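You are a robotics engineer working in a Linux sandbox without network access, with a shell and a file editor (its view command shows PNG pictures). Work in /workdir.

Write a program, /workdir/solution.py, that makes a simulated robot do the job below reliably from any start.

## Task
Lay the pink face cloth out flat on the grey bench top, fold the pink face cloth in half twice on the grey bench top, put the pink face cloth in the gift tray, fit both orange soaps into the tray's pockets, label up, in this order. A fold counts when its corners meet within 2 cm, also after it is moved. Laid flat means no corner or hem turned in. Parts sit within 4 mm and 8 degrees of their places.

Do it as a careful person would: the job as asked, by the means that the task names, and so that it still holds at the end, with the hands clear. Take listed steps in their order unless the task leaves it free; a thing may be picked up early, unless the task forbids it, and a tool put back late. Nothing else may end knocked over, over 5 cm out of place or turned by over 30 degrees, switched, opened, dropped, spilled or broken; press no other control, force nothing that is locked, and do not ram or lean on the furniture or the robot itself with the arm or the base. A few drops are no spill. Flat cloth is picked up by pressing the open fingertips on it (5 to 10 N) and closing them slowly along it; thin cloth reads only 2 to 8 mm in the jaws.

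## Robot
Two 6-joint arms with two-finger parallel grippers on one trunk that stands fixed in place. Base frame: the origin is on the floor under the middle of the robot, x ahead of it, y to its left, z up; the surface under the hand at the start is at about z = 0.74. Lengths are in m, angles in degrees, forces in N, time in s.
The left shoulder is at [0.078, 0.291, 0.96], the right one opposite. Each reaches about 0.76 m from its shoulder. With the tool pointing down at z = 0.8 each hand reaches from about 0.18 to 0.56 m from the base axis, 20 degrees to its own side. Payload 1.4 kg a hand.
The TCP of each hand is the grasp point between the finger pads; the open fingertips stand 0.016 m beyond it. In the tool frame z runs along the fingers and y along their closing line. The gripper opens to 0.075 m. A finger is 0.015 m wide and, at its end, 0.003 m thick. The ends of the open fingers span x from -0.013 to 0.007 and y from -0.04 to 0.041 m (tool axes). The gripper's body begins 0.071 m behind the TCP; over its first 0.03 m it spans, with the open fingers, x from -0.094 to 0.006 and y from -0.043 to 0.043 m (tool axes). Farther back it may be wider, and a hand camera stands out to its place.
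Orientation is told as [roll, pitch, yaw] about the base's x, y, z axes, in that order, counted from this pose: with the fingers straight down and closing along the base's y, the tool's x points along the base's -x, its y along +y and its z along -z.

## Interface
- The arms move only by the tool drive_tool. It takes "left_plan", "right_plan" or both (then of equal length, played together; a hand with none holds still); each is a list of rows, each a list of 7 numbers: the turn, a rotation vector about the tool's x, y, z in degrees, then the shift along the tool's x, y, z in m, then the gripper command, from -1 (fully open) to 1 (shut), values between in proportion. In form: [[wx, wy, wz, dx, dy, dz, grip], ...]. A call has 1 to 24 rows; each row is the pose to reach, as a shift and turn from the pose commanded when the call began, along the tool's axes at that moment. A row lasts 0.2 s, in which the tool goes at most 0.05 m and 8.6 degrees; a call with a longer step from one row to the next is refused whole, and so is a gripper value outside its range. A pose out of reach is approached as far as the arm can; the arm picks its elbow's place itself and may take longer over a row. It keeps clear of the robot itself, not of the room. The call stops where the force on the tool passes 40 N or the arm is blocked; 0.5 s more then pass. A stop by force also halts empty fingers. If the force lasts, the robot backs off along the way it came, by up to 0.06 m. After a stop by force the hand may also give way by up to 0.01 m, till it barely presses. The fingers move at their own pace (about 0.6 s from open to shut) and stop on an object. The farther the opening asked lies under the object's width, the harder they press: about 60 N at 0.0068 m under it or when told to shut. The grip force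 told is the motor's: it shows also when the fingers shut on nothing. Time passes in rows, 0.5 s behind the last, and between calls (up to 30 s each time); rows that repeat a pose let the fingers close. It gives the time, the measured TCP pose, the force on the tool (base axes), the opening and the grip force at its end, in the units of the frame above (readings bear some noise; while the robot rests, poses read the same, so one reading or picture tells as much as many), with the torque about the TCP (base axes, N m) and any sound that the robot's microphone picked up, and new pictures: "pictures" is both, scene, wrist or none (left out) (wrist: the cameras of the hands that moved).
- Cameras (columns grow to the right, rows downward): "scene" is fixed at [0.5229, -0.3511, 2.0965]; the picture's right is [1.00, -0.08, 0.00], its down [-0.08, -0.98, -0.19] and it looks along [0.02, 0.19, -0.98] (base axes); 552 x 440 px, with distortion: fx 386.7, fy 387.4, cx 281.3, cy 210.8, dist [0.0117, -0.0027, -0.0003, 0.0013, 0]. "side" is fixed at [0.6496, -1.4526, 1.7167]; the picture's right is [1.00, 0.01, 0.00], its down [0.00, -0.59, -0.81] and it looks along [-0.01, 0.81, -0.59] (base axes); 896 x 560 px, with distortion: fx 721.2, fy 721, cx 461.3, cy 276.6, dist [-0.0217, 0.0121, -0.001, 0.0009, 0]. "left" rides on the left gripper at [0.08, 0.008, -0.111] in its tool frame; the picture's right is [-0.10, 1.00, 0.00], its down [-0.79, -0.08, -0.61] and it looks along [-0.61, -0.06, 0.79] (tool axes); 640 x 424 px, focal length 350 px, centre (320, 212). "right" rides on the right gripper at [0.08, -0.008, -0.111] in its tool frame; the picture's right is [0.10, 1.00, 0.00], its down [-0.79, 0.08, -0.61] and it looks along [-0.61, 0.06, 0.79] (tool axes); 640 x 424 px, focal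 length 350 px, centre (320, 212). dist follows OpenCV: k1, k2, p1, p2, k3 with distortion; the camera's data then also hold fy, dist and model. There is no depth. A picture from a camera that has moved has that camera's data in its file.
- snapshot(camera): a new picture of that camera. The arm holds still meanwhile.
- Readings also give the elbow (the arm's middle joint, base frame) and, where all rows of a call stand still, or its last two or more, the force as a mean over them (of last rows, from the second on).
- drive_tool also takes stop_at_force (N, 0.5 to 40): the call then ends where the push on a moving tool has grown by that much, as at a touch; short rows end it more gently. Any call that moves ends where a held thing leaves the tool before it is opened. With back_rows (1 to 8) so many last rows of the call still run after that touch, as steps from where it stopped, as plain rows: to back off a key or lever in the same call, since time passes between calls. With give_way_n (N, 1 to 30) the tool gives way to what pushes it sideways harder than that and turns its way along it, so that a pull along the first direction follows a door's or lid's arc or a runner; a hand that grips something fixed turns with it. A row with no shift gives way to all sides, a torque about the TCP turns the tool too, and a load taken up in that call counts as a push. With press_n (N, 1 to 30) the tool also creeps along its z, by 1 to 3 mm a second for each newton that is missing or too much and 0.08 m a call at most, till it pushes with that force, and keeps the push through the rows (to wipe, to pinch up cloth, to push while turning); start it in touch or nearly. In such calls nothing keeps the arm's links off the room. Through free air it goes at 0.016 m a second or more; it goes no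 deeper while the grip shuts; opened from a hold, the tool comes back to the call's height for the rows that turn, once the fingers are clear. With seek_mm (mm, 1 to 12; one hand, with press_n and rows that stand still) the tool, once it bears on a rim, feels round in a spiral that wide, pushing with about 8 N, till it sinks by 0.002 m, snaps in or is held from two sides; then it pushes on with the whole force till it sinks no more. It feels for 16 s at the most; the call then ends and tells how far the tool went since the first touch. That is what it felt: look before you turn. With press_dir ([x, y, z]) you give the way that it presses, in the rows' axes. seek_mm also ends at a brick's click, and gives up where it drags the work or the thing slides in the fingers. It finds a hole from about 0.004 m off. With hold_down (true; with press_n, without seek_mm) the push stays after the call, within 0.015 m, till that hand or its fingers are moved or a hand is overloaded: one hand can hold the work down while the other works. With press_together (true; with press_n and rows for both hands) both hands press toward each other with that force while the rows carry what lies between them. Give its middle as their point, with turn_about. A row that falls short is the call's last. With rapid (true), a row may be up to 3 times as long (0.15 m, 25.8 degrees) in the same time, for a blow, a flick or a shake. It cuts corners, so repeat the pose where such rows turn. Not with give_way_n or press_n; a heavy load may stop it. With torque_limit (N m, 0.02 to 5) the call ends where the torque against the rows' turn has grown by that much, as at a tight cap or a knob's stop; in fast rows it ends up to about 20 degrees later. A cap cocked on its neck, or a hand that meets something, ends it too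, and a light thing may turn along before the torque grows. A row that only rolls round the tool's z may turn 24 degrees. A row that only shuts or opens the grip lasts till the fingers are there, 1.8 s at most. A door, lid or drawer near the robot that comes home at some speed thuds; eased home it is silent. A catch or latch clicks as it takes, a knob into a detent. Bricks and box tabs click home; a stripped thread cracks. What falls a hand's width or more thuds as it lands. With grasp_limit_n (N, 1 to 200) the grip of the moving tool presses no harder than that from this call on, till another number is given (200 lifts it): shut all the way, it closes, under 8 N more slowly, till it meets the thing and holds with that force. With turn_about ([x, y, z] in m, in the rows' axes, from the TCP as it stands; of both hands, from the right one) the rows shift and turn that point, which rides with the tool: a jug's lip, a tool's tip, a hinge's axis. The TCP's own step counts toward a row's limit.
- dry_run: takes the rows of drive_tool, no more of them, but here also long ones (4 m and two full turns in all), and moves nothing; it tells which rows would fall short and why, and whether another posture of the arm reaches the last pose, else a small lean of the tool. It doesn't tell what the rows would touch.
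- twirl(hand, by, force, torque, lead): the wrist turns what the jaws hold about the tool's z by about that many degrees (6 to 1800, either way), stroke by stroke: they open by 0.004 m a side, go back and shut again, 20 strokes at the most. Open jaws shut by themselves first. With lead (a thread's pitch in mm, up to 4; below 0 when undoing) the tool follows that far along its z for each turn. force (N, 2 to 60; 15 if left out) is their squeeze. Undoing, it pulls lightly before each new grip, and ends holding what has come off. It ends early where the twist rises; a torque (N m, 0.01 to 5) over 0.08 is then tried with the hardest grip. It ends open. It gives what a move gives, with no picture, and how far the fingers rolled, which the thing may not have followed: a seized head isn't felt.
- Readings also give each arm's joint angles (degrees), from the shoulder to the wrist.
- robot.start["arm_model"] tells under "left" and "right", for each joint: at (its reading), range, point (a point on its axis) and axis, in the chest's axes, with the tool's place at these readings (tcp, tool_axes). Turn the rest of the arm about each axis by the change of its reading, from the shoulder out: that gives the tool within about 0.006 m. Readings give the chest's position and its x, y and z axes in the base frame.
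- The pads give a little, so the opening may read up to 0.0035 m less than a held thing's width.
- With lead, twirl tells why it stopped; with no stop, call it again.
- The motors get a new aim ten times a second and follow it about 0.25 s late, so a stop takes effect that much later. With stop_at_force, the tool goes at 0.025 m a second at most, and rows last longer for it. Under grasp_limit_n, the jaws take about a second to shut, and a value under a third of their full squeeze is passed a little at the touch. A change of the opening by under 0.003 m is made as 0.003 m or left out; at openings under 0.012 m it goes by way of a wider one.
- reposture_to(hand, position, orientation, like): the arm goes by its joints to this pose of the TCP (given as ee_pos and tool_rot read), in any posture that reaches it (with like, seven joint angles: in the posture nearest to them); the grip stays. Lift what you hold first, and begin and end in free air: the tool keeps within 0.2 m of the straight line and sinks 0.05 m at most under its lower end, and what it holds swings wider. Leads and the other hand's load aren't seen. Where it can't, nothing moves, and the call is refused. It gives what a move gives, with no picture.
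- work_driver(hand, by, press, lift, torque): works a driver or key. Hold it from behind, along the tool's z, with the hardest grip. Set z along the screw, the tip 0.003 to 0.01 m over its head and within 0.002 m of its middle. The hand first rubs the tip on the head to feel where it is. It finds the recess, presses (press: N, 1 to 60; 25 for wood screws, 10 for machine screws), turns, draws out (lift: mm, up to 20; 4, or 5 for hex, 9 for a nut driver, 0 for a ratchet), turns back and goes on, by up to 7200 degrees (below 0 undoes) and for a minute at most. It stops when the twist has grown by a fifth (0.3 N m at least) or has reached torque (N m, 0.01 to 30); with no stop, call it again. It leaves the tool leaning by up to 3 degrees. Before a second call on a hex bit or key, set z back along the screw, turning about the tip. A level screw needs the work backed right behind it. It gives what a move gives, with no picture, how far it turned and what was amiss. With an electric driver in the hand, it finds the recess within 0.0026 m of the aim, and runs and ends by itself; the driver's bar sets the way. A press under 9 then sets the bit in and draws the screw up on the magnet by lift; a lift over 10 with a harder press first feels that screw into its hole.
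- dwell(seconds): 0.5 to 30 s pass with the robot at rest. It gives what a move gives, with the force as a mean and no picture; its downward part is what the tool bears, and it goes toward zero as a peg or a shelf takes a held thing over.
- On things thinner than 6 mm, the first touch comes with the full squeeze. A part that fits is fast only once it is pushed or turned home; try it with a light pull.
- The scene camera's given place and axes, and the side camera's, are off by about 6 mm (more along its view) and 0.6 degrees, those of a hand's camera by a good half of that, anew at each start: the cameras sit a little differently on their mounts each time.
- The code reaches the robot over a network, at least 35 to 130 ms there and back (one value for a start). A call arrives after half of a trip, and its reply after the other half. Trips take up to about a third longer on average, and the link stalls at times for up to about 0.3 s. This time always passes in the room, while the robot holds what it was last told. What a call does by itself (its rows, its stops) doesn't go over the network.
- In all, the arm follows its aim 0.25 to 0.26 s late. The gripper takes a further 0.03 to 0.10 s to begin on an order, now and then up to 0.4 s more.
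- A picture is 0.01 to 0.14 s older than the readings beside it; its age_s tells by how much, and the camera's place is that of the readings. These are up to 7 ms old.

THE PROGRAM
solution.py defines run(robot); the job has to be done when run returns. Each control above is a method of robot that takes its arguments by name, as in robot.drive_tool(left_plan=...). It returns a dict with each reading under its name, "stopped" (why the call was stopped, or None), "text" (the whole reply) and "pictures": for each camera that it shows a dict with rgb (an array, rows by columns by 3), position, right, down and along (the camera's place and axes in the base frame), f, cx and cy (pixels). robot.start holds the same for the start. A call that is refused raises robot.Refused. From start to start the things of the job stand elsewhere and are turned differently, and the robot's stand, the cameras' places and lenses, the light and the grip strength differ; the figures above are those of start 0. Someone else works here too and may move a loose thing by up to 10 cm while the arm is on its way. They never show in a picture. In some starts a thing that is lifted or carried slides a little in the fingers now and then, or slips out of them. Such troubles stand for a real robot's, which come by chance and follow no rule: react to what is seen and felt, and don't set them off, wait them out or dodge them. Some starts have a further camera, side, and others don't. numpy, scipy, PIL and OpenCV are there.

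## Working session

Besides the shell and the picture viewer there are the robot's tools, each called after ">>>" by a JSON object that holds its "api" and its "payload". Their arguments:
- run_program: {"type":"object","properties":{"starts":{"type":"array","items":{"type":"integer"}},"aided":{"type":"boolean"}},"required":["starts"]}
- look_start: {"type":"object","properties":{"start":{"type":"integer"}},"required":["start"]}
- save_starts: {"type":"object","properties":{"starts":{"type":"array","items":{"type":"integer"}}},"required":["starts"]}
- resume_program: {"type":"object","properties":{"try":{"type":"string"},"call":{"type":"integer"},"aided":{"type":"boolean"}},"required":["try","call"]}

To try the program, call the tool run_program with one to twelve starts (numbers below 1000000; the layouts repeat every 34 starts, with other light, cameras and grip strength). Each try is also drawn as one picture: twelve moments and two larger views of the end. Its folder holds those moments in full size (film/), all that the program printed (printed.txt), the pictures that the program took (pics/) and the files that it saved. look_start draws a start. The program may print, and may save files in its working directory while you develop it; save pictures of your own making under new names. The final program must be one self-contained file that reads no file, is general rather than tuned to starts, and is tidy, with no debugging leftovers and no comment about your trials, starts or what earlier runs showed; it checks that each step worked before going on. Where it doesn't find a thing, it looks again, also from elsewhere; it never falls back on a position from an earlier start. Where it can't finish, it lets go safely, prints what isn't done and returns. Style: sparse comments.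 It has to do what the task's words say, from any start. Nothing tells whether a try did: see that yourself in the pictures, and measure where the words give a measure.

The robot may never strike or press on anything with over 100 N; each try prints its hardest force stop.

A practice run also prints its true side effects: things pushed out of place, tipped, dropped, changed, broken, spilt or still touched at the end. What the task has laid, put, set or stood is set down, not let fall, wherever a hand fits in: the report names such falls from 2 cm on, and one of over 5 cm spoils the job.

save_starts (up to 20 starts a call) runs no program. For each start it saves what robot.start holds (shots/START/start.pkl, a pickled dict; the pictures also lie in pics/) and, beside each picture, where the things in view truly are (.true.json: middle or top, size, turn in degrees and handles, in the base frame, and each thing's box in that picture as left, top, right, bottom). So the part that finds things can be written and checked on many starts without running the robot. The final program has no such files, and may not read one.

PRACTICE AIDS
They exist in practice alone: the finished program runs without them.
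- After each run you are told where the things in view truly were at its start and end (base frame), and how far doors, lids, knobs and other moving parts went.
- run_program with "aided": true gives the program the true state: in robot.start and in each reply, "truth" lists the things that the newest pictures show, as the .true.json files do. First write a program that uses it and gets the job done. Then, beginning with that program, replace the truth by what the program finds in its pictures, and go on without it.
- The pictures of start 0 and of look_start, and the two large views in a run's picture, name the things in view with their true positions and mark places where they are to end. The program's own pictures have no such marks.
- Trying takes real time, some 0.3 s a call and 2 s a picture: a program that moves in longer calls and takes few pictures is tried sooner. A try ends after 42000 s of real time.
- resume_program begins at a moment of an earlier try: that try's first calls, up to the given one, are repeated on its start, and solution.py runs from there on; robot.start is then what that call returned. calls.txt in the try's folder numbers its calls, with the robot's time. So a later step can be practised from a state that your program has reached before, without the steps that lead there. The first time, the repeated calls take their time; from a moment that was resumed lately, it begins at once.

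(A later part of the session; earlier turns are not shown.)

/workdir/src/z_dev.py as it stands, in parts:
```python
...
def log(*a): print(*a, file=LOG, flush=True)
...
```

>>> {"api": "run_program", "payload": {"starts": [2,3,12,19,22,26,5,9,10,8,4,33], "aided": true}}

```text
start 2: the program ran to its end; ended at 198 s after 99 calls; force stops 0; side effects: none; picture: runs/009_start2/film.png
truly, at the start (base frame, m): pink face cloth middle [0.692, 0.328, 0.758], its own corners [[0.685, 0.354, 0.743], [0.561, 0.329, 0.745], [0.607, 0.318, 0.764], [0.762, 0.249, 0.743]], 36% lying open; grey bench top top [0.595, -0.13, 0.74], turned -90.0 degrees; gift tray top [0.57, -0.204, 0.745], turned 169.0 degrees; wooden gift tray middle [0.54, -0.198, 0.756], turned 169.0 degrees; lemongrass guest soap middle [0.282, -0.236, 0.754], turned -97.0 degrees; lemongrass guest soap middle [0.273, -0.313, 0.754], turned -97.0 degrees; white soap tray middle [0.277, -0.274, 0.744], turned -97.0 degrees
truly, at the end (base frame, m): pink face cloth middle [0.369, 0.1, 0.749], its own corners [[0.433, 0.262, 0.745], [0.221, 0.117, 0.747], [0.242, 0.06, 0.766], [0.418, 0.046, 0.743]], 64% lying open; grey bench top top [0.595, -0.13, 0.74], turned -90.0 degrees; gift tray top [0.57, -0.204, 0.745], turned 169.0 degrees; wooden gift tray middle [0.54, -0.198, 0.756], turned 169.0 degrees; lemongrass guest soap middle [0.282, -0.236, 0.754], turned -97.0 degrees; lemongrass guest soap middle [0.273, -0.313, 0.754], turned -97.0 degrees; white soap tray middle [0.277, -0.274, 0.744], turned -97.0 degrees

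start 3: the program ran to its end; ended at 173 s after 85 calls; force stops 2, the hardest at 40 N; side effects: none; picture: runs/009_start3/film.png
truly, at the start (base frame, m): pink face cloth middle [0.609, 0.209, 0.757], its own corners [[0.583, 0.229, 0.743], [0.484, 0.196, 0.745], [0.522, 0.184, 0.76], [0.68, 0.132, 0.744]], 36% lying open; grey bench top top [0.545, -0.18, 0.74], turned -90.0 degrees; gift tray top [0.497, -0.19, 0.745], turned -136.0 degrees; wooden gift tray middle [0.475, -0.211, 0.756], turned -136.0 degrees; lemongrass guest soap middle [0.235, -0.256, 0.754], turned -84.0 degrees; lemongrass guest soap middle [0.244, -0.333, 0.754], turned -84.0 degrees; white soap tray middle [0.24, -0.295, 0.744], turned -84.0 degrees
truly, at the end (base frame, m): pink face cloth middle [0.47, 0.219, 0.749], its own corners [[0.449, 0.25, 0.743], [0.301, 0.273, 0.743], [0.453, 0.054, 0.745], [0.607, 0.175, 0.743]], 66% lying open; grey bench top top [0.545, -0.18, 0.74], turned -90.0 degrees; gift tray top [0.497, -0.19, 0.745], turned -136.0 degrees; wooden gift tray middle [0.475, -0.211, 0.756], turned -136.0 degrees; lemongrass guest soap middle [0.235, -0.256, 0.754], turned -84.0 degrees; lemongrass guest soap middle [0.244, -0.333, 0.754], turned -84.0 degrees; ball of twine middle [0.88, 0.24, 0.775], turned 120.0 degrees

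start 12: the program ran to its end; ended at 194 s after 86 calls; force stops 0; side effects: none; picture: runs/009_start12/film.png
truly, at the start (base frame, m): pink face cloth middle [0.586, 0.335, 0.757], its own corners [[0.568, 0.353, 0.743], [0.461, 0.325, 0.745], [0.501, 0.309, 0.765], [0.659, 0.258, 0.744]], 37% lying open; grey bench top top [0.545, -0.08, 0.74], turned -90.0 degrees; gift tray top [0.424, -0.212, 0.745], turned -77.0 degrees; wooden gift tray middle [0.431, -0.242, 0.756], turned -77.0 degrees; lemongrass guest soap middle [0.242, -0.153, 0.754], turned -98.0 degrees; lemongrass guest soap middle [0.231, -0.231, 0.754], turned -98.0 degrees; white soap tray middle [0.236, -0.192, 0.744], turned -98.0 degrees
truly, at the end (base frame, m): pink face cloth middle [0.493, 0.137, 0.751], its own corners [[0.593, 0.222, 0.744], [0.539, 0.056, 0.761], [0.538, 0.049, 0.75], [0.55, 0.048, 0.743]], 36% lying open; grey bench top top [0.545, -0.08, 0.74], turned -90.0 degrees; gift tray top [0.424, -0.212, 0.745], turned -77.0 degrees; wooden gift tray middle [0.431, -0.242, 0.756], turned -77.0 degrees; lemongrass guest soap middle [0.242, -0.153, 0.754], turned -98.0 degrees; lemongrass guest soap middle [0.231, -0.231, 0.754], turned -98.0 degrees; white soap tray middle [0.236, -0.192, 0.744], turned -98.0 degrees

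start 19: the program ran to its end; ended at 52 s after 24 calls; force stops 0; side effects: none; picture: runs/009_start19/film.png
truly, at the start (base frame, m): pink face cloth middle [0.591, 0.442, 0.758], its own corners [[0.572, 0.466, 0.743], [0.465, 0.441, 0.745], [0.5, 0.43, 0.762], [0.657, 0.361, 0.743]], 37% lying open; grey bench top top [0.595, -0.03, 0.74], turned -90.0 degrees; gift tray top [0.479, -0.28, 0.745], turned 72.0 degrees; wooden gift tray middle [0.488, -0.251, 0.756], turned 72.0 degrees; lemongrass guest soap middle [0.292, -0.131, 0.754], turned -100.0 degrees; lemongrass guest soap middle [0.278, -0.208, 0.754], turned -100.0 degrees; white soap tray middle [0.285, -0.17, 0.744], turned -100.0 degrees
truly, at the end (base frame, m): pink face cloth middle [0.373, 0.186, 0.744], its own corners [[0.447, 0.358, 0.747], [0.2, 0.253, 0.747], [0.296, 0.014, 0.746], [0.537, 0.106, 0.743]], 98% lying open; grey bench top top [0.595, -0.03, 0.74], turned -90.0 degrees; gift tray top [0.479, -0.28, 0.745], turned 72.0 degrees; wooden gift tray middle [0.488, -0.251, 0.756], turned 72.0 degrees; lemongrass guest soap middle [0.292, -0.131, 0.754], turned -100.0 degrees; lemongrass guest soap middle [0.278, -0.208, 0.754], turned -100.0 degrees; white soap tray middle [0.285, -0.17, 0.744], turned -100.0 degrees

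start 22: the program ran to its end; ended at 253 s after 91 calls; force stops 0; side effects: none; picture: runs/009_start22/film.png
truly, at the start (base frame, m): pink face cloth middle [0.577, 0.281, 0.757], its own corners [[0.554, 0.291, 0.743], [0.449, 0.281, 0.745], [0.486, 0.268, 0.76], [0.64, 0.197, 0.743]], 36% lying open; grey bench top top [0.545, -0.13, 0.74], turned -90.0 degrees; gift tray top [0.484, -0.338, 0.745], turned 144.0 degrees; wooden gift tray middle [0.459, -0.32, 0.756], turned 144.0 degrees; lemongrass guest soap middle [0.24, -0.231, 0.754], turned -90.0 degrees; lemongrass guest soap middle [0.24, -0.309, 0.754], turned -90.0 degrees; white soap tray middle [0.24, -0.27, 0.744], turned -90.0 degrees
truly, at the end (base frame, m): pink face cloth middle [0.403, 0.139, 0.743], its own corners [[0.541, 0.264, 0.743], [0.279, 0.281, 0.744], [0.261, 0.023, 0.749], [0.522, -0.004, 0.743]], 99% lying open; grey bench top top [0.545, -0.13, 0.74], turned -90.0 degrees; gift tray top [0.484, -0.338, 0.745], turned 144.0 degrees; wooden gift tray middle [0.459, -0.32, 0.756], turned 144.0 degrees; lemongrass guest soap middle [0.24, -0.231, 0.754], turned -90.0 degrees; lemongrass guest soap middle [0.24, -0.309, 0.754], turned -90.0 degrees; white soap tray middle [0.24, -0.27, 0.744], turned -90.0 degrees

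start 26: the program ran to its end; ended at 225 s after 104 calls; force stops 0; side effects: none; picture: runs/009_start26/film.png
truly, at the start (base frame, m): pink face cloth middle [0.571, 0.231, 0.758], its own corners [[0.551, 0.254, 0.743], [0.446, 0.227, 0.745], [0.48, 0.222, 0.762], [0.642, 0.149, 0.743]], 35% lying open; grey bench top top [0.545, -0.18, 0.74], turned -90.0 degrees; gift tray top [0.415, -0.39, 0.745], turned 76.0 degrees; wooden gift tray middle [0.422, -0.36, 0.756], turned 76.0 degrees; lemongrass guest soap middle [0.237, -0.279, 0.754], turned -95.0 degrees; lemongrass guest soap middle [0.231, -0.356, 0.754], turned -95.0 degrees; white soap tray middle [0.234, -0.317, 0.744], turned -95.0 degrees
truly, at the end (base frame, m): pink face cloth middle [0.466, 0.105, 0.752], its own corners [[0.536, 0.055, 0.767], [0.525, 0.042, 0.757], [0.526, 0.045, 0.75], [0.538, 0.045, 0.743]], 27% lying open; grey bench top top [0.545, -0.18, 0.74], turned -90.0 degrees; gift tray top [0.415, -0.39, 0.745], turned 76.0 degrees; wooden gift tray middle [0.422, -0.36, 0.756], turned 76.0 degrees; lemongrass guest soap middle [0.237, -0.279, 0.754], turned -95.0 degrees; lemongrass guest soap middle [0.231, -0.356, 0.754], turned -95.0 degrees; white soap tray middle [0.234, -0.317, 0.744], turned -95.0 degrees

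start 5: the program ran to its end; ended at 296 s after 126 calls; force stops 0; side effects: none; picture: runs/009_start5/film.png
truly, at the start (base frame, m): pink face cloth middle [0.594, 0.407, 0.757], its own corners [[0.586, 0.433, 0.743], [0.467, 0.4, 0.745], [0.505, 0.36, 0.759], [0.668, 0.336, 0.743]], 39% lying open; grey bench top top [0.595, -0.03, 0.74], turned -90.0 degrees; gift tray top [0.557, -0.186, 0.745], turned -109.0 degrees; wooden gift tray middle [0.547, -0.215, 0.756], turned -109.0 degrees; lemongrass guest soap middle [0.295, -0.103, 0.754], turned -91.0 degrees; lemongrass guest soap middle [0.294, -0.181, 0.754], turned -91.0 degrees; white soap tray middle [0.295, -0.142, 0.744], turned -91.0 degrees
truly, at the end (base frame, m): pink face cloth middle [0.589, -0.166, 0.765], its own corners [[0.612, -0.233, 0.778], [0.6, -0.238, 0.786], [0.582, -0.242, 0.775], [0.586, -0.246, 0.757]], 21% lying open; grey bench top top [0.595, -0.03, 0.74], turned -90.0 degrees; gift tray top [0.557, -0.186, 0.745], turned -109.0 degrees; wooden gift tray middle [0.547, -0.215, 0.756], turned -109.0 degrees; lemongrass guest soap middle [0.295, -0.103, 0.754], turned -91.0 degrees; lemongrass guest soap middle [0.294, -0.181, 0.754], turned -91.0 degrees; white soap tray middle [0.295, -0.142, 0.744], turned -91.0 degrees

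start 9: the program ran to its end; ended at 281 s after 119 calls; force stops 0; side effects: none; picture: runs/009_start9/film.png
truly, at the start (base frame, m): pink face cloth middle [0.583, 0.406, 0.758], its own corners [[0.58, 0.433, 0.743], [0.454, 0.407, 0.745], [0.494, 0.385, 0.762], [0.651, 0.328, 0.743]], 37% lying open; grey bench top top [0.595, -0.03, 0.74], turned -90.0 degrees; gift tray top [0.553, -0.059, 0.745], turned -146.0 degrees; wooden gift tray middle [0.527, -0.076, 0.756], turned -146.0 degrees; lemongrass guest soap middle [0.293, -0.106, 0.754], turned -103.0 degrees; lemongrass guest soap middle [0.276, -0.182, 0.754], turned -103.0 degrees; white soap tray middle [0.285, -0.144, 0.744], turned -103.0 degrees
truly, at the end (base frame, m): pink face cloth middle [0.403, 0.227, 0.743], its own corners [[0.541, 0.354, 0.743], [0.285, 0.366, 0.746], [0.262, 0.107, 0.748], [0.523, 0.086, 0.744]], 99% lying open; grey bench top top [0.595, -0.03, 0.74], turned -90.0 degrees; gift tray top [0.553, -0.059, 0.745], turned -146.0 degrees; wooden gift tray middle [0.527, -0.076, 0.756], turned -146.0 degrees; lemongrass guest soap middle [0.293, -0.106, 0.754], turned -103.0 degrees; lemongrass guest soap middle [0.276, -0.182, 0.754], turned -103.0 degrees; white soap tray middle [0.285, -0.144, 0.744], turned -103.0 degrees

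start 10: the program ran to its end; ended at 242 s after 113 calls; force stops 0; side effects: none; picture: runs/009_start10/film.png
truly, at the start (base frame, m): pink face cloth middle [0.613, 0.449, 0.758], its own corners [[0.604, 0.473, 0.743], [0.485, 0.457, 0.745], [0.521, 0.416, 0.761], [0.678, 0.367, 0.743]], 39% lying open; grey bench top top [0.595, -0.03, 0.74], turned -90.0 degrees; gift tray top [0.557, -0.184, 0.745], turned -140.0 degrees; wooden gift tray middle [0.534, -0.204, 0.756], turned -140.0 degrees; lemongrass guest soap middle [0.284, -0.128, 0.754], turned -98.0 degrees; lemongrass guest soap middle [0.274, -0.206, 0.754], turned -98.0 degrees; white soap tray middle [0.279, -0.167, 0.744], turned -98.0 degrees
truly, at the end (base frame, m): pink face cloth middle [0.299, 0.112, 0.756], its own corners [[0.342, 0.179, 0.761], [0.308, 0.018, 0.757], [0.298, 0.001, 0.743], [0.285, 0.188, 0.743]], 35% lying open; grey bench top top [0.595, -0.03, 0.74], turned -90.0 degrees; gift tray top [0.557, -0.184, 0.745], turned -140.0 degrees; wooden gift tray middle [0.534, -0.204, 0.756], turned -140.0 degrees; lemongrass guest soap middle [0.284, -0.128, 0.754], turned -98.0 degrees; lemongrass guest soap middle [0.274, -0.206, 0.754], turned -98.0 degrees; white soap tray middle [0.279, -0.167, 0.744], turned -98.0 degrees

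start 8: the program ran to its end; ended at 118 s after 60 calls; force stops 0; side effects: none; picture: runs/009_start8/film.png
truly, at the start (base frame, m): pink face cloth middle [0.598, 0.228, 0.756], its own corners [[0.598, 0.267, 0.743], [0.469, 0.212, 0.75], [0.531, 0.127, 0.745], [0.693, 0.175, 0.744]], 43% lying open; grey bench top top [0.545, -0.18, 0.74], turned -90.0 degrees; gift tray top [0.481, -0.342, 0.745], turned 159.0 degrees; wooden gift tray middle [0.452, -0.33, 0.756], turned 159.0 degrees; lemongrass guest soap middle [0.235, -0.284, 0.754], turned -98.0 degrees; lemongrass guest soap middle [0.224, -0.362, 0.754], turned -98.0 degrees; white soap tray middle [0.23, -0.323, 0.744], turned -98.0 degrees
truly, at the end (base frame, m): pink face cloth middle [0.598, 0.228, 0.756], its own corners [[0.598, 0.267, 0.743], [0.469, 0.212, 0.75], [0.531, 0.127, 0.745], [0.693, 0.175, 0.744]], 43% lying open; grey bench top top [0.545, -0.18, 0.74], turned -90.0 degrees; gift tray top [0.481, -0.342, 0.745], turned 159.0 degrees; wooden gift tray middle [0.452, -0.33, 0.756], turned 159.0 degrees; lemongrass guest soap middle [0.235, -0.284, 0.754], turned -98.0 degrees; lemongrass guest soap middle [0.224, -0.362, 0.754], turned -98.0 degrees; white soap tray middle [0.23, -0.323, 0.744], turned -98.0 degrees; ball of twine middle [0.88, 0.24, 0.775], turned 120.0 degrees; pen pot middle [0.875, 0.35, 0.789], turned 90.0 degrees

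start 4: the program ran to its end; ended at 206 s after 86 calls; force stops 0; side effects: none; picture: runs/009_start4/film.png
truly, at the start (base frame, m): pink face cloth middle [0.625, 0.208, 0.755], its own corners [[0.624, 0.242, 0.742], [0.502, 0.247, 0.746], [0.527, 0.112, 0.743], [0.686, 0.118, 0.743]], 48% lying open; grey bench top top [0.545, -0.18, 0.74], turned -90.0 degrees; gift tray top [0.438, -0.208, 0.745], turned -79.0 degrees; wooden gift tray middle [0.444, -0.238, 0.756], turned -79.0 degrees; lemongrass guest soap middle [0.237, -0.267, 0.754], turned -87.0 degrees; lemongrass guest soap middle [0.241, -0.345, 0.754], turned -87.0 degrees; white soap tray middle [0.239, -0.306, 0.744], turned -87.0 degrees
truly, at the end (base frame, m): pink face cloth middle [0.483, -0.193, 0.765], its own corners [[0.545, -0.063, 0.782], [0.505, -0.274, 0.784], [0.529, -0.28, 0.754], [0.524, -0.285, 0.751]], 30% lying open; grey bench top top [0.545, -0.18, 0.74], turned -90.0 degrees; gift tray top [0.438, -0.208, 0.745], turned -79.0 degrees; wooden gift tray middle [0.444, -0.238, 0.756], turned -79.0 degrees; lemongrass guest soap middle [0.237, -0.267, 0.754], turned -87.0 degrees; lemongrass guest soap middle [0.241, -0.345, 0.754], turned -87.0 degrees; white soap tray middle [0.239, -0.306, 0.744], turned -87.0 degrees

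start 33: the program ran to its end; ended at 147 s after 64 calls; force stops 0; side effects: none; picture: runs/009_start33/film.png
truly, at the start (base frame, m): pink face cloth middle [0.558, 0.271, 0.756], its own corners [[0.548, 0.295, 0.743], [0.43, 0.263, 0.745], [0.481, 0.191, 0.752], [0.643, 0.202, 0.743]], 40% lying open; grey bench top top [0.545, -0.13, 0.74], turned -90.0 degrees; gift tray top [0.461, -0.246, 0.745], turned -119.0 degrees; wooden gift tray middle [0.445, -0.273, 0.756], turned -119.0 degrees; lemongrass guest soap middle [0.232, -0.236, 0.754], turned -103.0 degrees; lemongrass guest soap middle [0.214, -0.312, 0.754], turned -103.0 degrees; white soap tray middle [0.223, -0.274, 0.744], turned -103.0 degrees
truly, at the end (base frame, m): pink face cloth middle [0.298, 0.123, 0.748], its own corners [[0.23, 0.09, 0.743], [0.309, 0.316, 0.752], [0.148, 0.106, 0.744], [0.367, -0.049, 0.743]], 62% lying open; grey bench top top [0.545, -0.13, 0.74], turned -90.0 degrees; gift tray top [0.461, -0.246, 0.745], turned -119.0 degrees; wooden gift tray middle [0.445, -0.273, 0.756], turned -119.0 degrees; lemongrass guest soap middle [0.232, -0.236, 0.754], turned -103.0 degrees; lemongrass guest soap middle [0.214, -0.312, 0.754], turned -103.0 degrees; white soap tray middle [0.223, -0.274, 0.744], turned -103.0 degrees
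```

```bash
cd /workdir; cat > sm.sh <<'E'
r=$1; shift
for n in "$@"; do echo == $n; grep -h "^VAR\|LOOK\|GAPS\|  |\|PULL\|LAY\|None\|Failed\|off centre\|^NOTE" runs/${r}_start$n/log.txt | sed 's/ top=.*//; s/LOOK //' | tr -d "'" | cut -c1-${W:-170}; done
E
sh sm.sh 009 2 3 12 19 22 26
```

```text
== 2
VAR {lift: 0.03, rel: 0.03, d1: 0.014, top1: 0.085, d2: 0.02, s2: 0.035, roll2: 0, top2: 0.08, d3: 0.025, s3: 0.035, roll3: 8, side: B}
t=3/9 area=0.37 angles=[99, 124, 97, 107] open=0.36
PULL [0.669 0.27 ] 107 [0.3  0.03] 0.03
t=25/182 area=0.64 angles=[119, 93, 98, 132, 99] open=0.65
PULL [0.256 0.135] 98 [0.3  0.27] 0.03
t=41/234 area=0.64 angles=[119, 140, 93, 96, 130, 94] open=0.65
LAY
  | [left hand out of reach, approached as far as the arm can: row 1 (row 1: the arm would meet the other arm; short by 0.022 m and 7.0 degrees), right hand out of reach,
t=55/266 area=0.64 angles=[120, 140, 94, 94, 132, 95] open=0.65
LAY
  | [left hand out of reach, approached as far as the arm can: row 1 (row 1: the arm would meet the other arm; short by 0.023 m and 7.0 degrees), right hand out of reach,
t=70/298 area=0.64 angles=[120, 139, 94, 95, 131, 95] open=0.65
LAY
  | [left hand out of reach, approached as far as the arm can: row 1 (row 1: the arm would meet the other arm; short by 0.022 m and 7.0 degrees), right hand out of reach,
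t=86/326 area=0.64 angles=[119, 139, 95, 95, 132, 95] open=0.65
LAY
  | [left hand out of reach, approached as far as the arm can: row 1 (row 1: the arm would meet the other arm; short by 0.023 m and 7.0 degrees), right hand out of reach,
t=101/355 area=0.64 angles=[117, 139, 94, 96, 132, 95] open=0.65
LAY
  | [left hand out of reach, approached as far as the arm can: row 1 (row 1: the arm would meet the other arm; short by 0.012 m and 4.0 degrees), right hand out of reach,
t=117/390 area=0.64 angles=[119, 139, 94, 93, 132, 96] open=0.65
LAY
  | ["right hand out of reach, approached as far as the arm can: row 2 (row 2: the arm would meet the robots body; short by 0.009 m and 1.0 degrees)"]
t=145/459 area=0.64 angles=[119, 139, 94, 96, 132, 94] open=0.65
LAY
  | ["left hand out of reach, approached as far as the arm can: row 1 (row 1: the arm cant take that pose from this posture; short by 0.0 m and 4.0 degrees)"]
  | ["right hand out of reach, approached as far as the arm can: row 5 (row 5: the arm would meet the robots body; short by 0.003 m and 5.0 degrees)"]
t=179/678 area=0.64 angles=[117, 102, 95, 101, 97] open=0.64
LAY
  | [right hand out of reach, approached as far as the arm can: row 1 (row 1: the arm would meet the other arm; short by 0.006 m and 1.0 degrees)]
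  | [right hand out of reach, approached as far as the arm can: row 1 (row 1: the arm would meet the other arm; short by 0.027 m and 3.0 degrees)]
  | ["right hand out of reach, approached as far as the arm can: row 5 (row 5: the arm would meet the robots body; short by 0.002 m and 4.0 degrees)"]
  | EXC Traceback (most recent call last):
    raise Failed(the cloth does not lie flat)
<run_path>.Failed: the cloth does not lie flat
== 3
VAR {lift: 0.12, rel: 0.05, d1: 0.014, top1: 0.085, d2: 0.03, s2: 0.05, roll2: 0, top2: 0.08, d3: 0.025, s3: 0.06, roll3: 8, side: B}
t=4/10 area=0.37 angles=[99, 109, 94, 108] open=0.36
PULL [0.57  0.139] 108 [0.3  0.03] 0.03
  | ["left hand out of reach, approached as far as the arm can: row 2 (row 2: the arm cant take that pose from this posture; short by 0.005 m and 0.0 degrees)"]
  | [stopped in row 2 (left hand): the force on the tool passed its limit at 40 N (the readings are from after the stop); the commanded pose is now the measured one]
t=16/80 area=0.36 angles=[101, 113, 97, 112] open=0.37
PULL [0.489 0.197] 97 [0.3  0.27] 0.12
  | ["left hand out of reach, approached as far as the arm can: row 1 (row 1: the arm cant take that pose from this posture; short by 0.0 m and 3.0 degrees)"]
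  | ["left hand out of reach, approached as far as the arm can: row 1 (row 1: the arm cant take that pose from this posture; short by 0.0 m and 5.0 degrees)"]
t=43/266 area=0.66 angles=[95, 96, 135, 66] open=0.66
LAY
  sight right None [0. 0.]
t=60/295 area=0.66 angles=[95, 99, 138, 65] open=0.66
LAY
  sight right None [0. 0.]
t=76/327 area=0.66 angles=[95, 97, 139, 66] open=0.66
LAY
  | ["right hand out of reach, approached as far as the arm can: row 2 (row 2: the arm cant take that pose from this posture; short by 0.01 m and 1.0 degrees)"]
  | [stopped in row 1 (right hand): the force on the tool passed its limit at 40 N (the readings are from after the stop); the commanded pose is now the measured one]
t=91/363 area=0.66 angles=[95, 99, 137, 66] open=0.66
LAY
  | ["right hand out of reach, approached as far as the arm can: row 5 (row 5: the arm cant take that pose from this posture; short by 0.004 m and 1.0 degrees)"]
t=109/394 area=0.66 angles=[95, 99, 139, 67] open=0.66
LAY
  | ["right hand out of reach, approached as far as the arm can: row 5 (row 5: the arm cant take that pose from this posture; short by 0.005 m and 1.0 degrees)"]
t=126/429 area=0.66 angles=[95, 97, 137, 65] open=0.66
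LAY
  | ["right hand out of reach, approached as far as the arm can: row 5 (row 5: the arm cant take that pose from this posture; short by 0.004 m and 1.0 degrees)"]
t=144/472 area=0.66 angles=[96, 100, 138, 67] open=0.66
LAY
  | ["right hand out of reach, approached as far as the arm can: row 5 (row 5: the arm cant take that pose from this posture; short by 0.004 m and 1.0 degrees)"]
t=162/512 area=0.66 angles=[97, 99, 136, 68] open=0.66
LAY
  | ["right hand out of reach, approached as far as the arm can: row 5 (row 5: the arm cant take that pose from this posture; short by 0.004 m and 1.0 degrees)"]
  | EXC Traceback (most recent call last):
    raise Failed(the cloth does not lie flat)
<run_path>.Failed: the cloth does not lie flat
== 12
VAR {lift: 0.22, rel: 0.03, d1: 0.014, top1: 0.11, d2: 0.02, s2: 0.065, roll2: 0, top2: 0.1, d3: 0.035, s3: 0.035, roll3: 8, side: B}
t=3/10 area=0.38 angles=[101, 101, 116] open=0.37
PULL [0.465 0.307] 101 [0.3  0.27] 0.22
  sight left None [ 0. 19.]
t=14/39 area=0.38 angles=[103, 141, 99, 116] open=0.37
PULL [0.463 0.31 ] 99 [0.3  0.27] 0.22
t=34/187 area=0.57 angles=[88, 138, 128, 59, 99] open=0.56
PULL [0.403 0.178] 99 [0.3  0.03] 0.03
t=59/312 area=0.87 angles=[117, 124, 88, 98] open=0.87
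LAY
t=103/593 area=0.99 angles=[98, 99, 93, 97] open=1.0
t=140/832 area=0.52 angles=[99, 106, 89, 99] open=0.53
GAPS fold1 1-0:[-6, -1] 2-3:[-13, 1] 0-3:[-1, 268] 1-2:[6, 266] z [3, 15, 12, 3] max 268
t=176/1119 area=0.37 angles=[96, 102, 111, 136, 96] open=0.36
GAPS fold2 1-0:[-53, -170] 2-3:[-12, 1] 0-3:[42, 179] 1-2:[1, 8] z [4, 22, 10, 3] max 185
  sight right None [-3. 25.]
t=194/1177 area=0.37 angles=[102, 104, 110, 130, 94] open=0.36
GAPS stow 1-0:[-90, -151] 2-3:[-11, 4] 0-3:[81, 161] 1-2:[3, 7] z [4, 21, 10, 3] max 182
off centre [0.069 0.349]
== 19
VAR {lift: 0.03, rel: 0.05, d1: 0.014, top1: 0.11, d2: 0.03, s2: 0.035, roll2: 0, top2: 0.1, d3: 0.035, s3: 0.06, roll3: 8, side: B}
t=2/7 area=0.37 angles=[104, 139, 119, 96, 119] open=0.37
PULL [0.467 0.442] 96 [0.3  0.27] 0.03
t=32/223 area=0.89 angles=[95, 97, 82] open=0.88
PULL [0.507 0.184] 95 [0.3  0.03] 0.03
t=52/311 area=1.00 angles=[97, 100, 87, 83] open=0.98
  | EXC Traceback (most recent call last):
    raise Failed(the near corners are out of reach)
<run_path>.Failed: the near corners are out of reach
== 22
VAR {lift: 0.12, rel: 0.03, d1: 0.02, top1: 0.085, d2: 0.02, s2: 0.05, roll2: 0, top2: 0.08, d3: 0.025, s3: 0.035, roll3: 8, side: B}
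t=3/9 area=0.36 angles=[101, 111, 98, 120] open=0.36
PULL [0.457 0.283] 98 [0.3  0.27] 0.12
t=30/202 area=0.37 angles=[102, 116, 95, 121] open=0.37
PULL [0.455 0.275] 95 [0.3  0.27] 0.12
  | [stopped in row 5 (left hand): the held thing left the tool; the commanded pose is now the measured one]
t=56/319 area=0.37 angles=[100, 118, 91, 120] open=0.37
PULL [0.447 0.279] 91 [0.3  0.27] 0.12
t=86/528 area=0.80 angles=[93, 97, 137, 90] open=0.81
LAY
t=138/878 area=0.85 angles=[97, 97, 91, 85] open=0.86
LAY
t=183/1254 area=0.94 angles=[92, 105, 91, 86] open=0.95
LAY
t=220/1509 area=0.97 angles=[96, 92, 84, 90] open=0.97
t=253/1663 area=0.98 angles=[96, 94, 89, 98] open=0.99
GAPS fold1 1-0:[-263, 4] 2-3:[-262, 14] 0-3:[3, 269] 1-2:[3, 259] z [3, 4, 9, 3] max 375
== 26
VAR {lift: 0.22, rel: 0.05, d1: 0.02, top1: 0.085, d2: 0.03, s2: 0.065, roll2: 0, top2: 0.08, d3: 0.025, s3: 0.06, roll3: 8, side: B}
t=3/10 area=0.36 angles=[100, 138, 112, 96, 114] open=0.35
PULL [0.445 0.223] 96 [0.3  0.27] 0.22
t=30/198 area=0.60 angles=[95, 121, 128, 80, 94] open=0.6
PULL [0.373 0.141] 94 [0.3  0.03] 0.03
t=50/272 area=0.89 angles=[95, 117, 92, 70] open=0.88
LAY
  sight right None [0. 0.]
t=64/304 area=0.89 angles=[95, 115, 91, 70] open=0.88
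LAY
  sight right None [0. 0.]
t=78/330 area=0.89 angles=[94, 116, 91, 70] open=0.88
LAY
  sight right None [0. 0.]
t=92/356 area=0.89 angles=[95, 115, 91, 70] open=0.88
LAY
  sight right None [0. 0.]
t=107/388 area=0.89 angles=[95, 116, 91, 69] open=0.88
LAY
t=144/649 area=1.00 angles=[96, 96, 86, 91] open=0.99
t=183/896 area=0.52 angles=[98, 94, 88, 89] open=0.52
GAPS fold1 1-0:[-9, -15] 2-3:[-12, 2] 0-3:[-19, 267] 1-2:[-16, 250] z [3, 18, 13, 3] max 267
t=208/1102 area=0.27 angles=[106, 96, 100, 93] open=0.27
GAPS fold2 1-0:[-10, -13] 2-3:[-12, 0] 0-3:[-2, 10] 1-2:[-1, -3] z [27, 17, 10, 3] max 17
  | ["right hand out of reach, approached as far as the arm can: row 5 (row 5: the arm cant take that pose from this posture; short by 0.024 m and 6.0 degrees)"]
t=224/1145 area=0.27 angles=[107, 95, 99, 93] open=0.27
GAPS stow 1-0:[-8, -15] 2-3:[-12, -3] 0-3:[-4, 9] 1-2:[0, -3] z [27, 17, 10, 3] max 17
off centre [0.051 0.495]
```

```bash
cd /workdir; sh sm.sh 009 5 9 10 8 4 33
```

```text
== 5
VAR {lift: 0.03, rel: 0.03, d1: 0.02, top1: 0.11, d2: 0.02, s2: 0.035, roll2: -5, top2: 0.1, d3: 0.035, s3: 0.035, roll3: 8, side: B}
t=3/8 area=0.41 angles=[107, 128, 99] open=0.39
PULL [0.478 0.403] 99 [0.3  0.27] 0.03
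t=26/196 area=0.80 angles=[98, 98, 85] open=0.78
PULL [0.523 0.178] 98 [0.3  0.03] 0.03
t=48/283 area=0.83 angles=[108, 91, 84] open=0.81
LAY
t=86/513 area=0.88 angles=[99, 86, 91, 84] open=0.86
LAY
t=121/746 area=0.89 angles=[97, 88, 88, 81] open=0.87
LAY
t=157/973 area=0.89 angles=[91, 89, 90, 84] open=0.87
LAY
t=197/1278 area=1.00 angles=[94, 97, 94, 93] open=0.98
t=235/1531 area=0.52 angles=[102, 96, 89, 96] open=0.52
GAPS fold1 1-0:[-12, -5] 2-3:[-14, -3] 0-3:[16, 267] 1-2:[18, 265] z [3, 15, 9, 3] max 271
t=264/1711 area=0.27 angles=[100, 95, 108, 97] open=0.27
GAPS fold2 1-0:[-7, -16] 2-3:[-12, -3] 0-3:[-4, 18] 1-2:[1, 4] z [23, 21, 9, 3] max 22
t=296/1984 area=0.21 angles=[118, 102, 86, 91] open=0.21
GAPS stow 1-0:[-10, -9] 2-3:[-5, 2] 0-3:[20, 21] 1-2:[16, 10] z [38, 46, 35, 17] max 31
off centre [0.032 0.02 ]
== 9
VAR {lift: 0.12, rel: 0.05, d1: 0.02, top1: 0.11, d2: 0.03, s2: 0.05, roll2: -5, top2: 0.1, d3: 0.035, s3: 0.06, roll3: 8, side: B}
t=2/7 area=0.39 angles=[104, 129, 99, 136] open=0.37
PULL [0.464 0.407] 99 [0.3   0.354] 0.12
t=33/215 area=0.40 angles=[105, 129, 98] open=0.38
PULL [0.461 0.401] 98 [0.3   0.354] 0.12
t=60/352 area=0.41 angles=[106, 131, 100] open=0.39
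PULL [0.458 0.404] 100 [0.3   0.354] 0.12
t=88/529 area=0.42 angles=[107, 131, 98] open=0.4
PULL [0.454 0.408] 98 [0.3   0.354] 0.12
t=115/704 area=0.42 angles=[106, 141, 131, 102] open=0.41
PULL [0.452 0.406] 102 [0.3   0.354] 0.12
t=139/858 area=0.80 angles=[96, 95, 138, 99] open=0.79
PULL [0.481 0.211] 96 [0.3   0.114] 0.03
t=158/942 area=0.84 angles=[104, 121, 98, 92] open=0.83
LAY
  | [stopped in row 4 (left hand): the held thing left the tool; the commanded pose is now the measured one]
t=194/1208 area=0.83 angles=[100, 120, 89, 86] open=0.82
LAY
t=230/1407 area=0.83 angles=[100, 122, 98, 83] open=0.82
LAY
  sight left None [-9.  0.]
t=246/1447 area=0.83 angles=[100, 121, 98, 82] open=0.82
LAY
  | EXC Traceback (most recent call last):
    raise Failed(the cloth does not lie flat)
<run_path>.Failed: the cloth does not lie flat
== 10
VAR {lift: 0.22, rel: 0.03, d1: 0.026, top1: 0.085, d2: 0.02, s2: 0.065, roll2: -5, top2: 0.08, d3: 0.025, s3: 0.035, roll3: 8, side: B}
t=3/8 area=0.40 angles=[105, 121, 95] open=0.39
PULL [0.494 0.462] 95 [0.3  0.27] 0.22
t=30/216 area=0.52 angles=[92, 135, 138, 55] open=0.51
PULL [0.282 0.266] 55 [0.3  0.03] 0.03
t=47/286 area=0.51 angles=[55, 91, 133] open=0.51
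PULL [0.322 0.275] 133 [0.3  0.03] 0.03
t=73/451 area=0.42 angles=[61, 139, 93, 86, 139, 140] open=0.41
PULL [0.348 0.172] 93 [0.3  0.27] 0.22
t=101/640 area=0.43 angles=[58, 91, 137, 139] open=0.43
PULL [0.277 0.048] 139 [0.3  0.27] 0.22
t=127/846 area=0.26 angles=[92, 95, 141, 85, 129] open=0.27
PULL [0.368 0.117] 92 [0.3  0.03] 0.03
t=157/1030 area=0.27 angles=[82, 97, 84, 136] open=0.27
PULL [0.242 0.185] 84 [0.3  0.27] 0.22
t=177/1221 area=0.33 angles=[108, 64, 136, 98, 138] open=0.32
PULL [0.222 0.09 ] 138 [0.3  0.03] 0.03
t=203/1435 area=0.32 angles=[104, 68, 135, 97, 123, 93, 112] open=0.32
PULL [0.261 0.195] 97 [0.3  0.27] 0.22
  | [stopped in row 4 (left hand): the held thing left the tool; the commanded pose is now the measured one]
t=226/1605 area=0.34 angles=[111, 96, 77, 104, 139] open=0.33
PULL [0.384 0.13 ] 96 [0.3  0.03] 0.03
  | EXC Traceback (most recent call last):
    raise Failed(the cloth does not lie flat)
<run_path>.Failed: the cloth does not lie flat
== 8
VAR {lift: 0.03, rel: 0.05, d1: 0.026, top1: 0.085, d2: 0.03, s2: 0.035, roll2: -5, top2: 0.08, d3: 0.025, s3: 0.06, roll3: 8, side: B}
t=4/11 area=0.44 angles=[107, 109, 91, 75] open=0.43
PULL [0.506 0.141] 75 [0.3  0.03] 0.03
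  | [left hand out of reach, approached as far as the arm can: row 2 (row 2: joint 4 at its end (1 is at the shoulder); short by 0.007 m and 0.0 degrees)]
t=16/43 area=0.44 angles=[107, 107, 90, 74] open=0.43
PULL [0.506 0.139] 74 [0.3  0.03] 0.03
  | ["left hand out of reach, approached as far as the arm can: row 19 (row 19: the arm cant take that pose from this posture; short by 0.022 m and 4.0 degrees)"]
t=28/72 area=0.44 angles=[107, 109, 91, 76] open=0.43
PULL [0.507 0.137] 76 [0.3  0.03] 0.03
  | ["left hand out of reach, approached as far as the arm can: row 19 (row 19: the arm cant take that pose from this posture; short by 0.014 m and 3.0 degrees)"]
t=40/101 area=0.44 angles=[107, 109, 90, 76] open=0.43
PULL [0.507 0.138] 76 [0.3  0.03] 0.03
  | ["left hand out of reach, approached as far as the arm can: row 19 (row 19: the arm cant take that pose from this posture; short by 0.015 m and 3.0 degrees)"]
t=51/130 area=0.44 angles=[105, 107, 90, 76] open=0.43
PULL [0.506 0.141] 76 [0.3  0.03] 0.03
  | [left hand out of reach, approached as far as the arm can: row 21 (row 21: joint 4 at its end (1 is at the shoulder); short by 0.022 m and 4.0 degrees)]
t=63/157 area=0.44 angles=[107, 110, 90, 75] open=0.43
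PULL [0.506 0.139] 75 [0.3  0.03] 0.03
  | ["left hand out of reach, approached as far as the arm can: row 21 (row 21: the arm cant take that pose from this posture; short by 0.014 m and 3.0 degrees)"]
t=75/182 area=0.44 angles=[107, 109, 89, 75] open=0.43
PULL [0.506 0.139] 75 [0.3  0.03] 0.03
  | [left hand out of reach, approached as far as the arm can: row 20 (row 20: joint 4 at its end (1 is at the shoulder); short by 0.022 m and 4.0 degrees)]
t=87/206 area=0.44 angles=[106, 110, 90, 75] open=0.43
PULL [0.506 0.138] 75 [0.3  0.03] 0.03
  | ["left hand out of reach, approached as far as the arm can: row 19 (row 19: the arm cant take that pose from this posture; short by 0.021 m and 4.0 degrees)"]
t=98/228 area=0.44 angles=[107, 110, 90, 75] open=0.43
PULL [0.507 0.137] 75 [0.3  0.03] 0.03
  | ["left hand out of reach, approached as far as the arm can: row 20 (row 20: the arm cant take that pose from this posture; short by 0.022 m and 4.0 degrees)"]
t=110/251 area=0.44 angles=[108, 110, 90, 76] open=0.43
PULL [0.507 0.138] 76 [0.3  0.03] 0.03
  | ["left hand out of reach, approached as far as the arm can: row 19 (row 19: the arm cant take that pose from this posture; short by 0.016 m and 3.0 degrees)"]
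  | EXC Traceback (most recent call last):
    raise Failed(the cloth does not lie flat)
<run_path>.Failed: the cloth does not lie flat
== 4
VAR {lift: 0.12, rel: 0.03, d1: 0.026, top1: 0.11, d2: 0.02, s2: 0.05, roll2: -5, top2: 0.1, d3: 0.035, s3: 0.035, roll3: 8, side: B}
t=4/9 area=0.49 angles=[110, 128, 98, 95] open=0.48
PULL [0.534 0.11 ] 95 [0.3  0.03] 0.03
t=33/193 area=0.91 angles=[119, 100, 97, 82] open=0.91
LAY
t=65/381 area=0.91 angles=[123, 102, 101, 80] open=0.9
LAY
t=105/640 area=0.98 angles=[96, 99, 80, 89] open=0.99
t=149/953 area=0.51 angles=[98, 105, 91, 100] open=0.5
GAPS fold1 1-0:[-7, 7] 2-3:[0, 7] 0-3:[14, 266] 1-2:[7, 266] z [3, 15, 15, 3] max 273
t=174/1121 area=0.37 angles=[100, 90, 125, 100] open=0.38
GAPS fold2 1-0:[-55, -206] 2-3:[0, 7] 0-3:[32, 212] 1-2:[-23, -1] z [8, 22, 14, 3] max 214
t=206/1338 area=0.30 angles=[93, 57, 120, 86] open=0.3
GAPS stow 1-0:[-80, -199] 2-3:[6, 4] 0-3:[63, 214] 1-2:[-22, 11] z [42, 44, 14, 11] max 223
off centre [0.045 0.015]
== 33
VAR {lift: 0.22, rel: 0.05, d1: 0.026, top1: 0.11, d2: 0.03, s2: 0.065, roll2: -5, top2: 0.1, d3: 0.035, s3: 0.06, roll3: 8, side: B}
t=3/9 area=0.40 angles=[101, 122, 96, 61] open=0.4
PULL [0.475 0.184] 61 [0.3  0.03] 0.03
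t=28/187 area=0.72 angles=[103, 126, 96, 50] open=0.72
LAY
  | [stopped in row 7 (left hand): the held thing left the tool; the commanded pose is now the measured one]
t=62/362 area=0.62 angles=[103, 127, 96, 49, 118] open=0.62
PULL [0.294 0.202] 96 [0.3  0.27] 0.22
t=88/513 area=0.54 angles=[87, 108, 86, 126, 95] open=0.54
PULL [0.378 0.278] 108 [0.3  0.03] 0.03
t=118/724 area=0.48 angles=[85, 110, 98, 112, 93] open=0.48
PULL [0.23  0.077] 98 [0.3  0.27] 0.22
t=147/908 area=0.67 angles=[96, 65, 15, 35] open=0.62
  | EXC Traceback (most recent call last):
    raise Failed(no corner of the cloth is within reach)
<run_path>.Failed: no corner of the cloth is within reach
```

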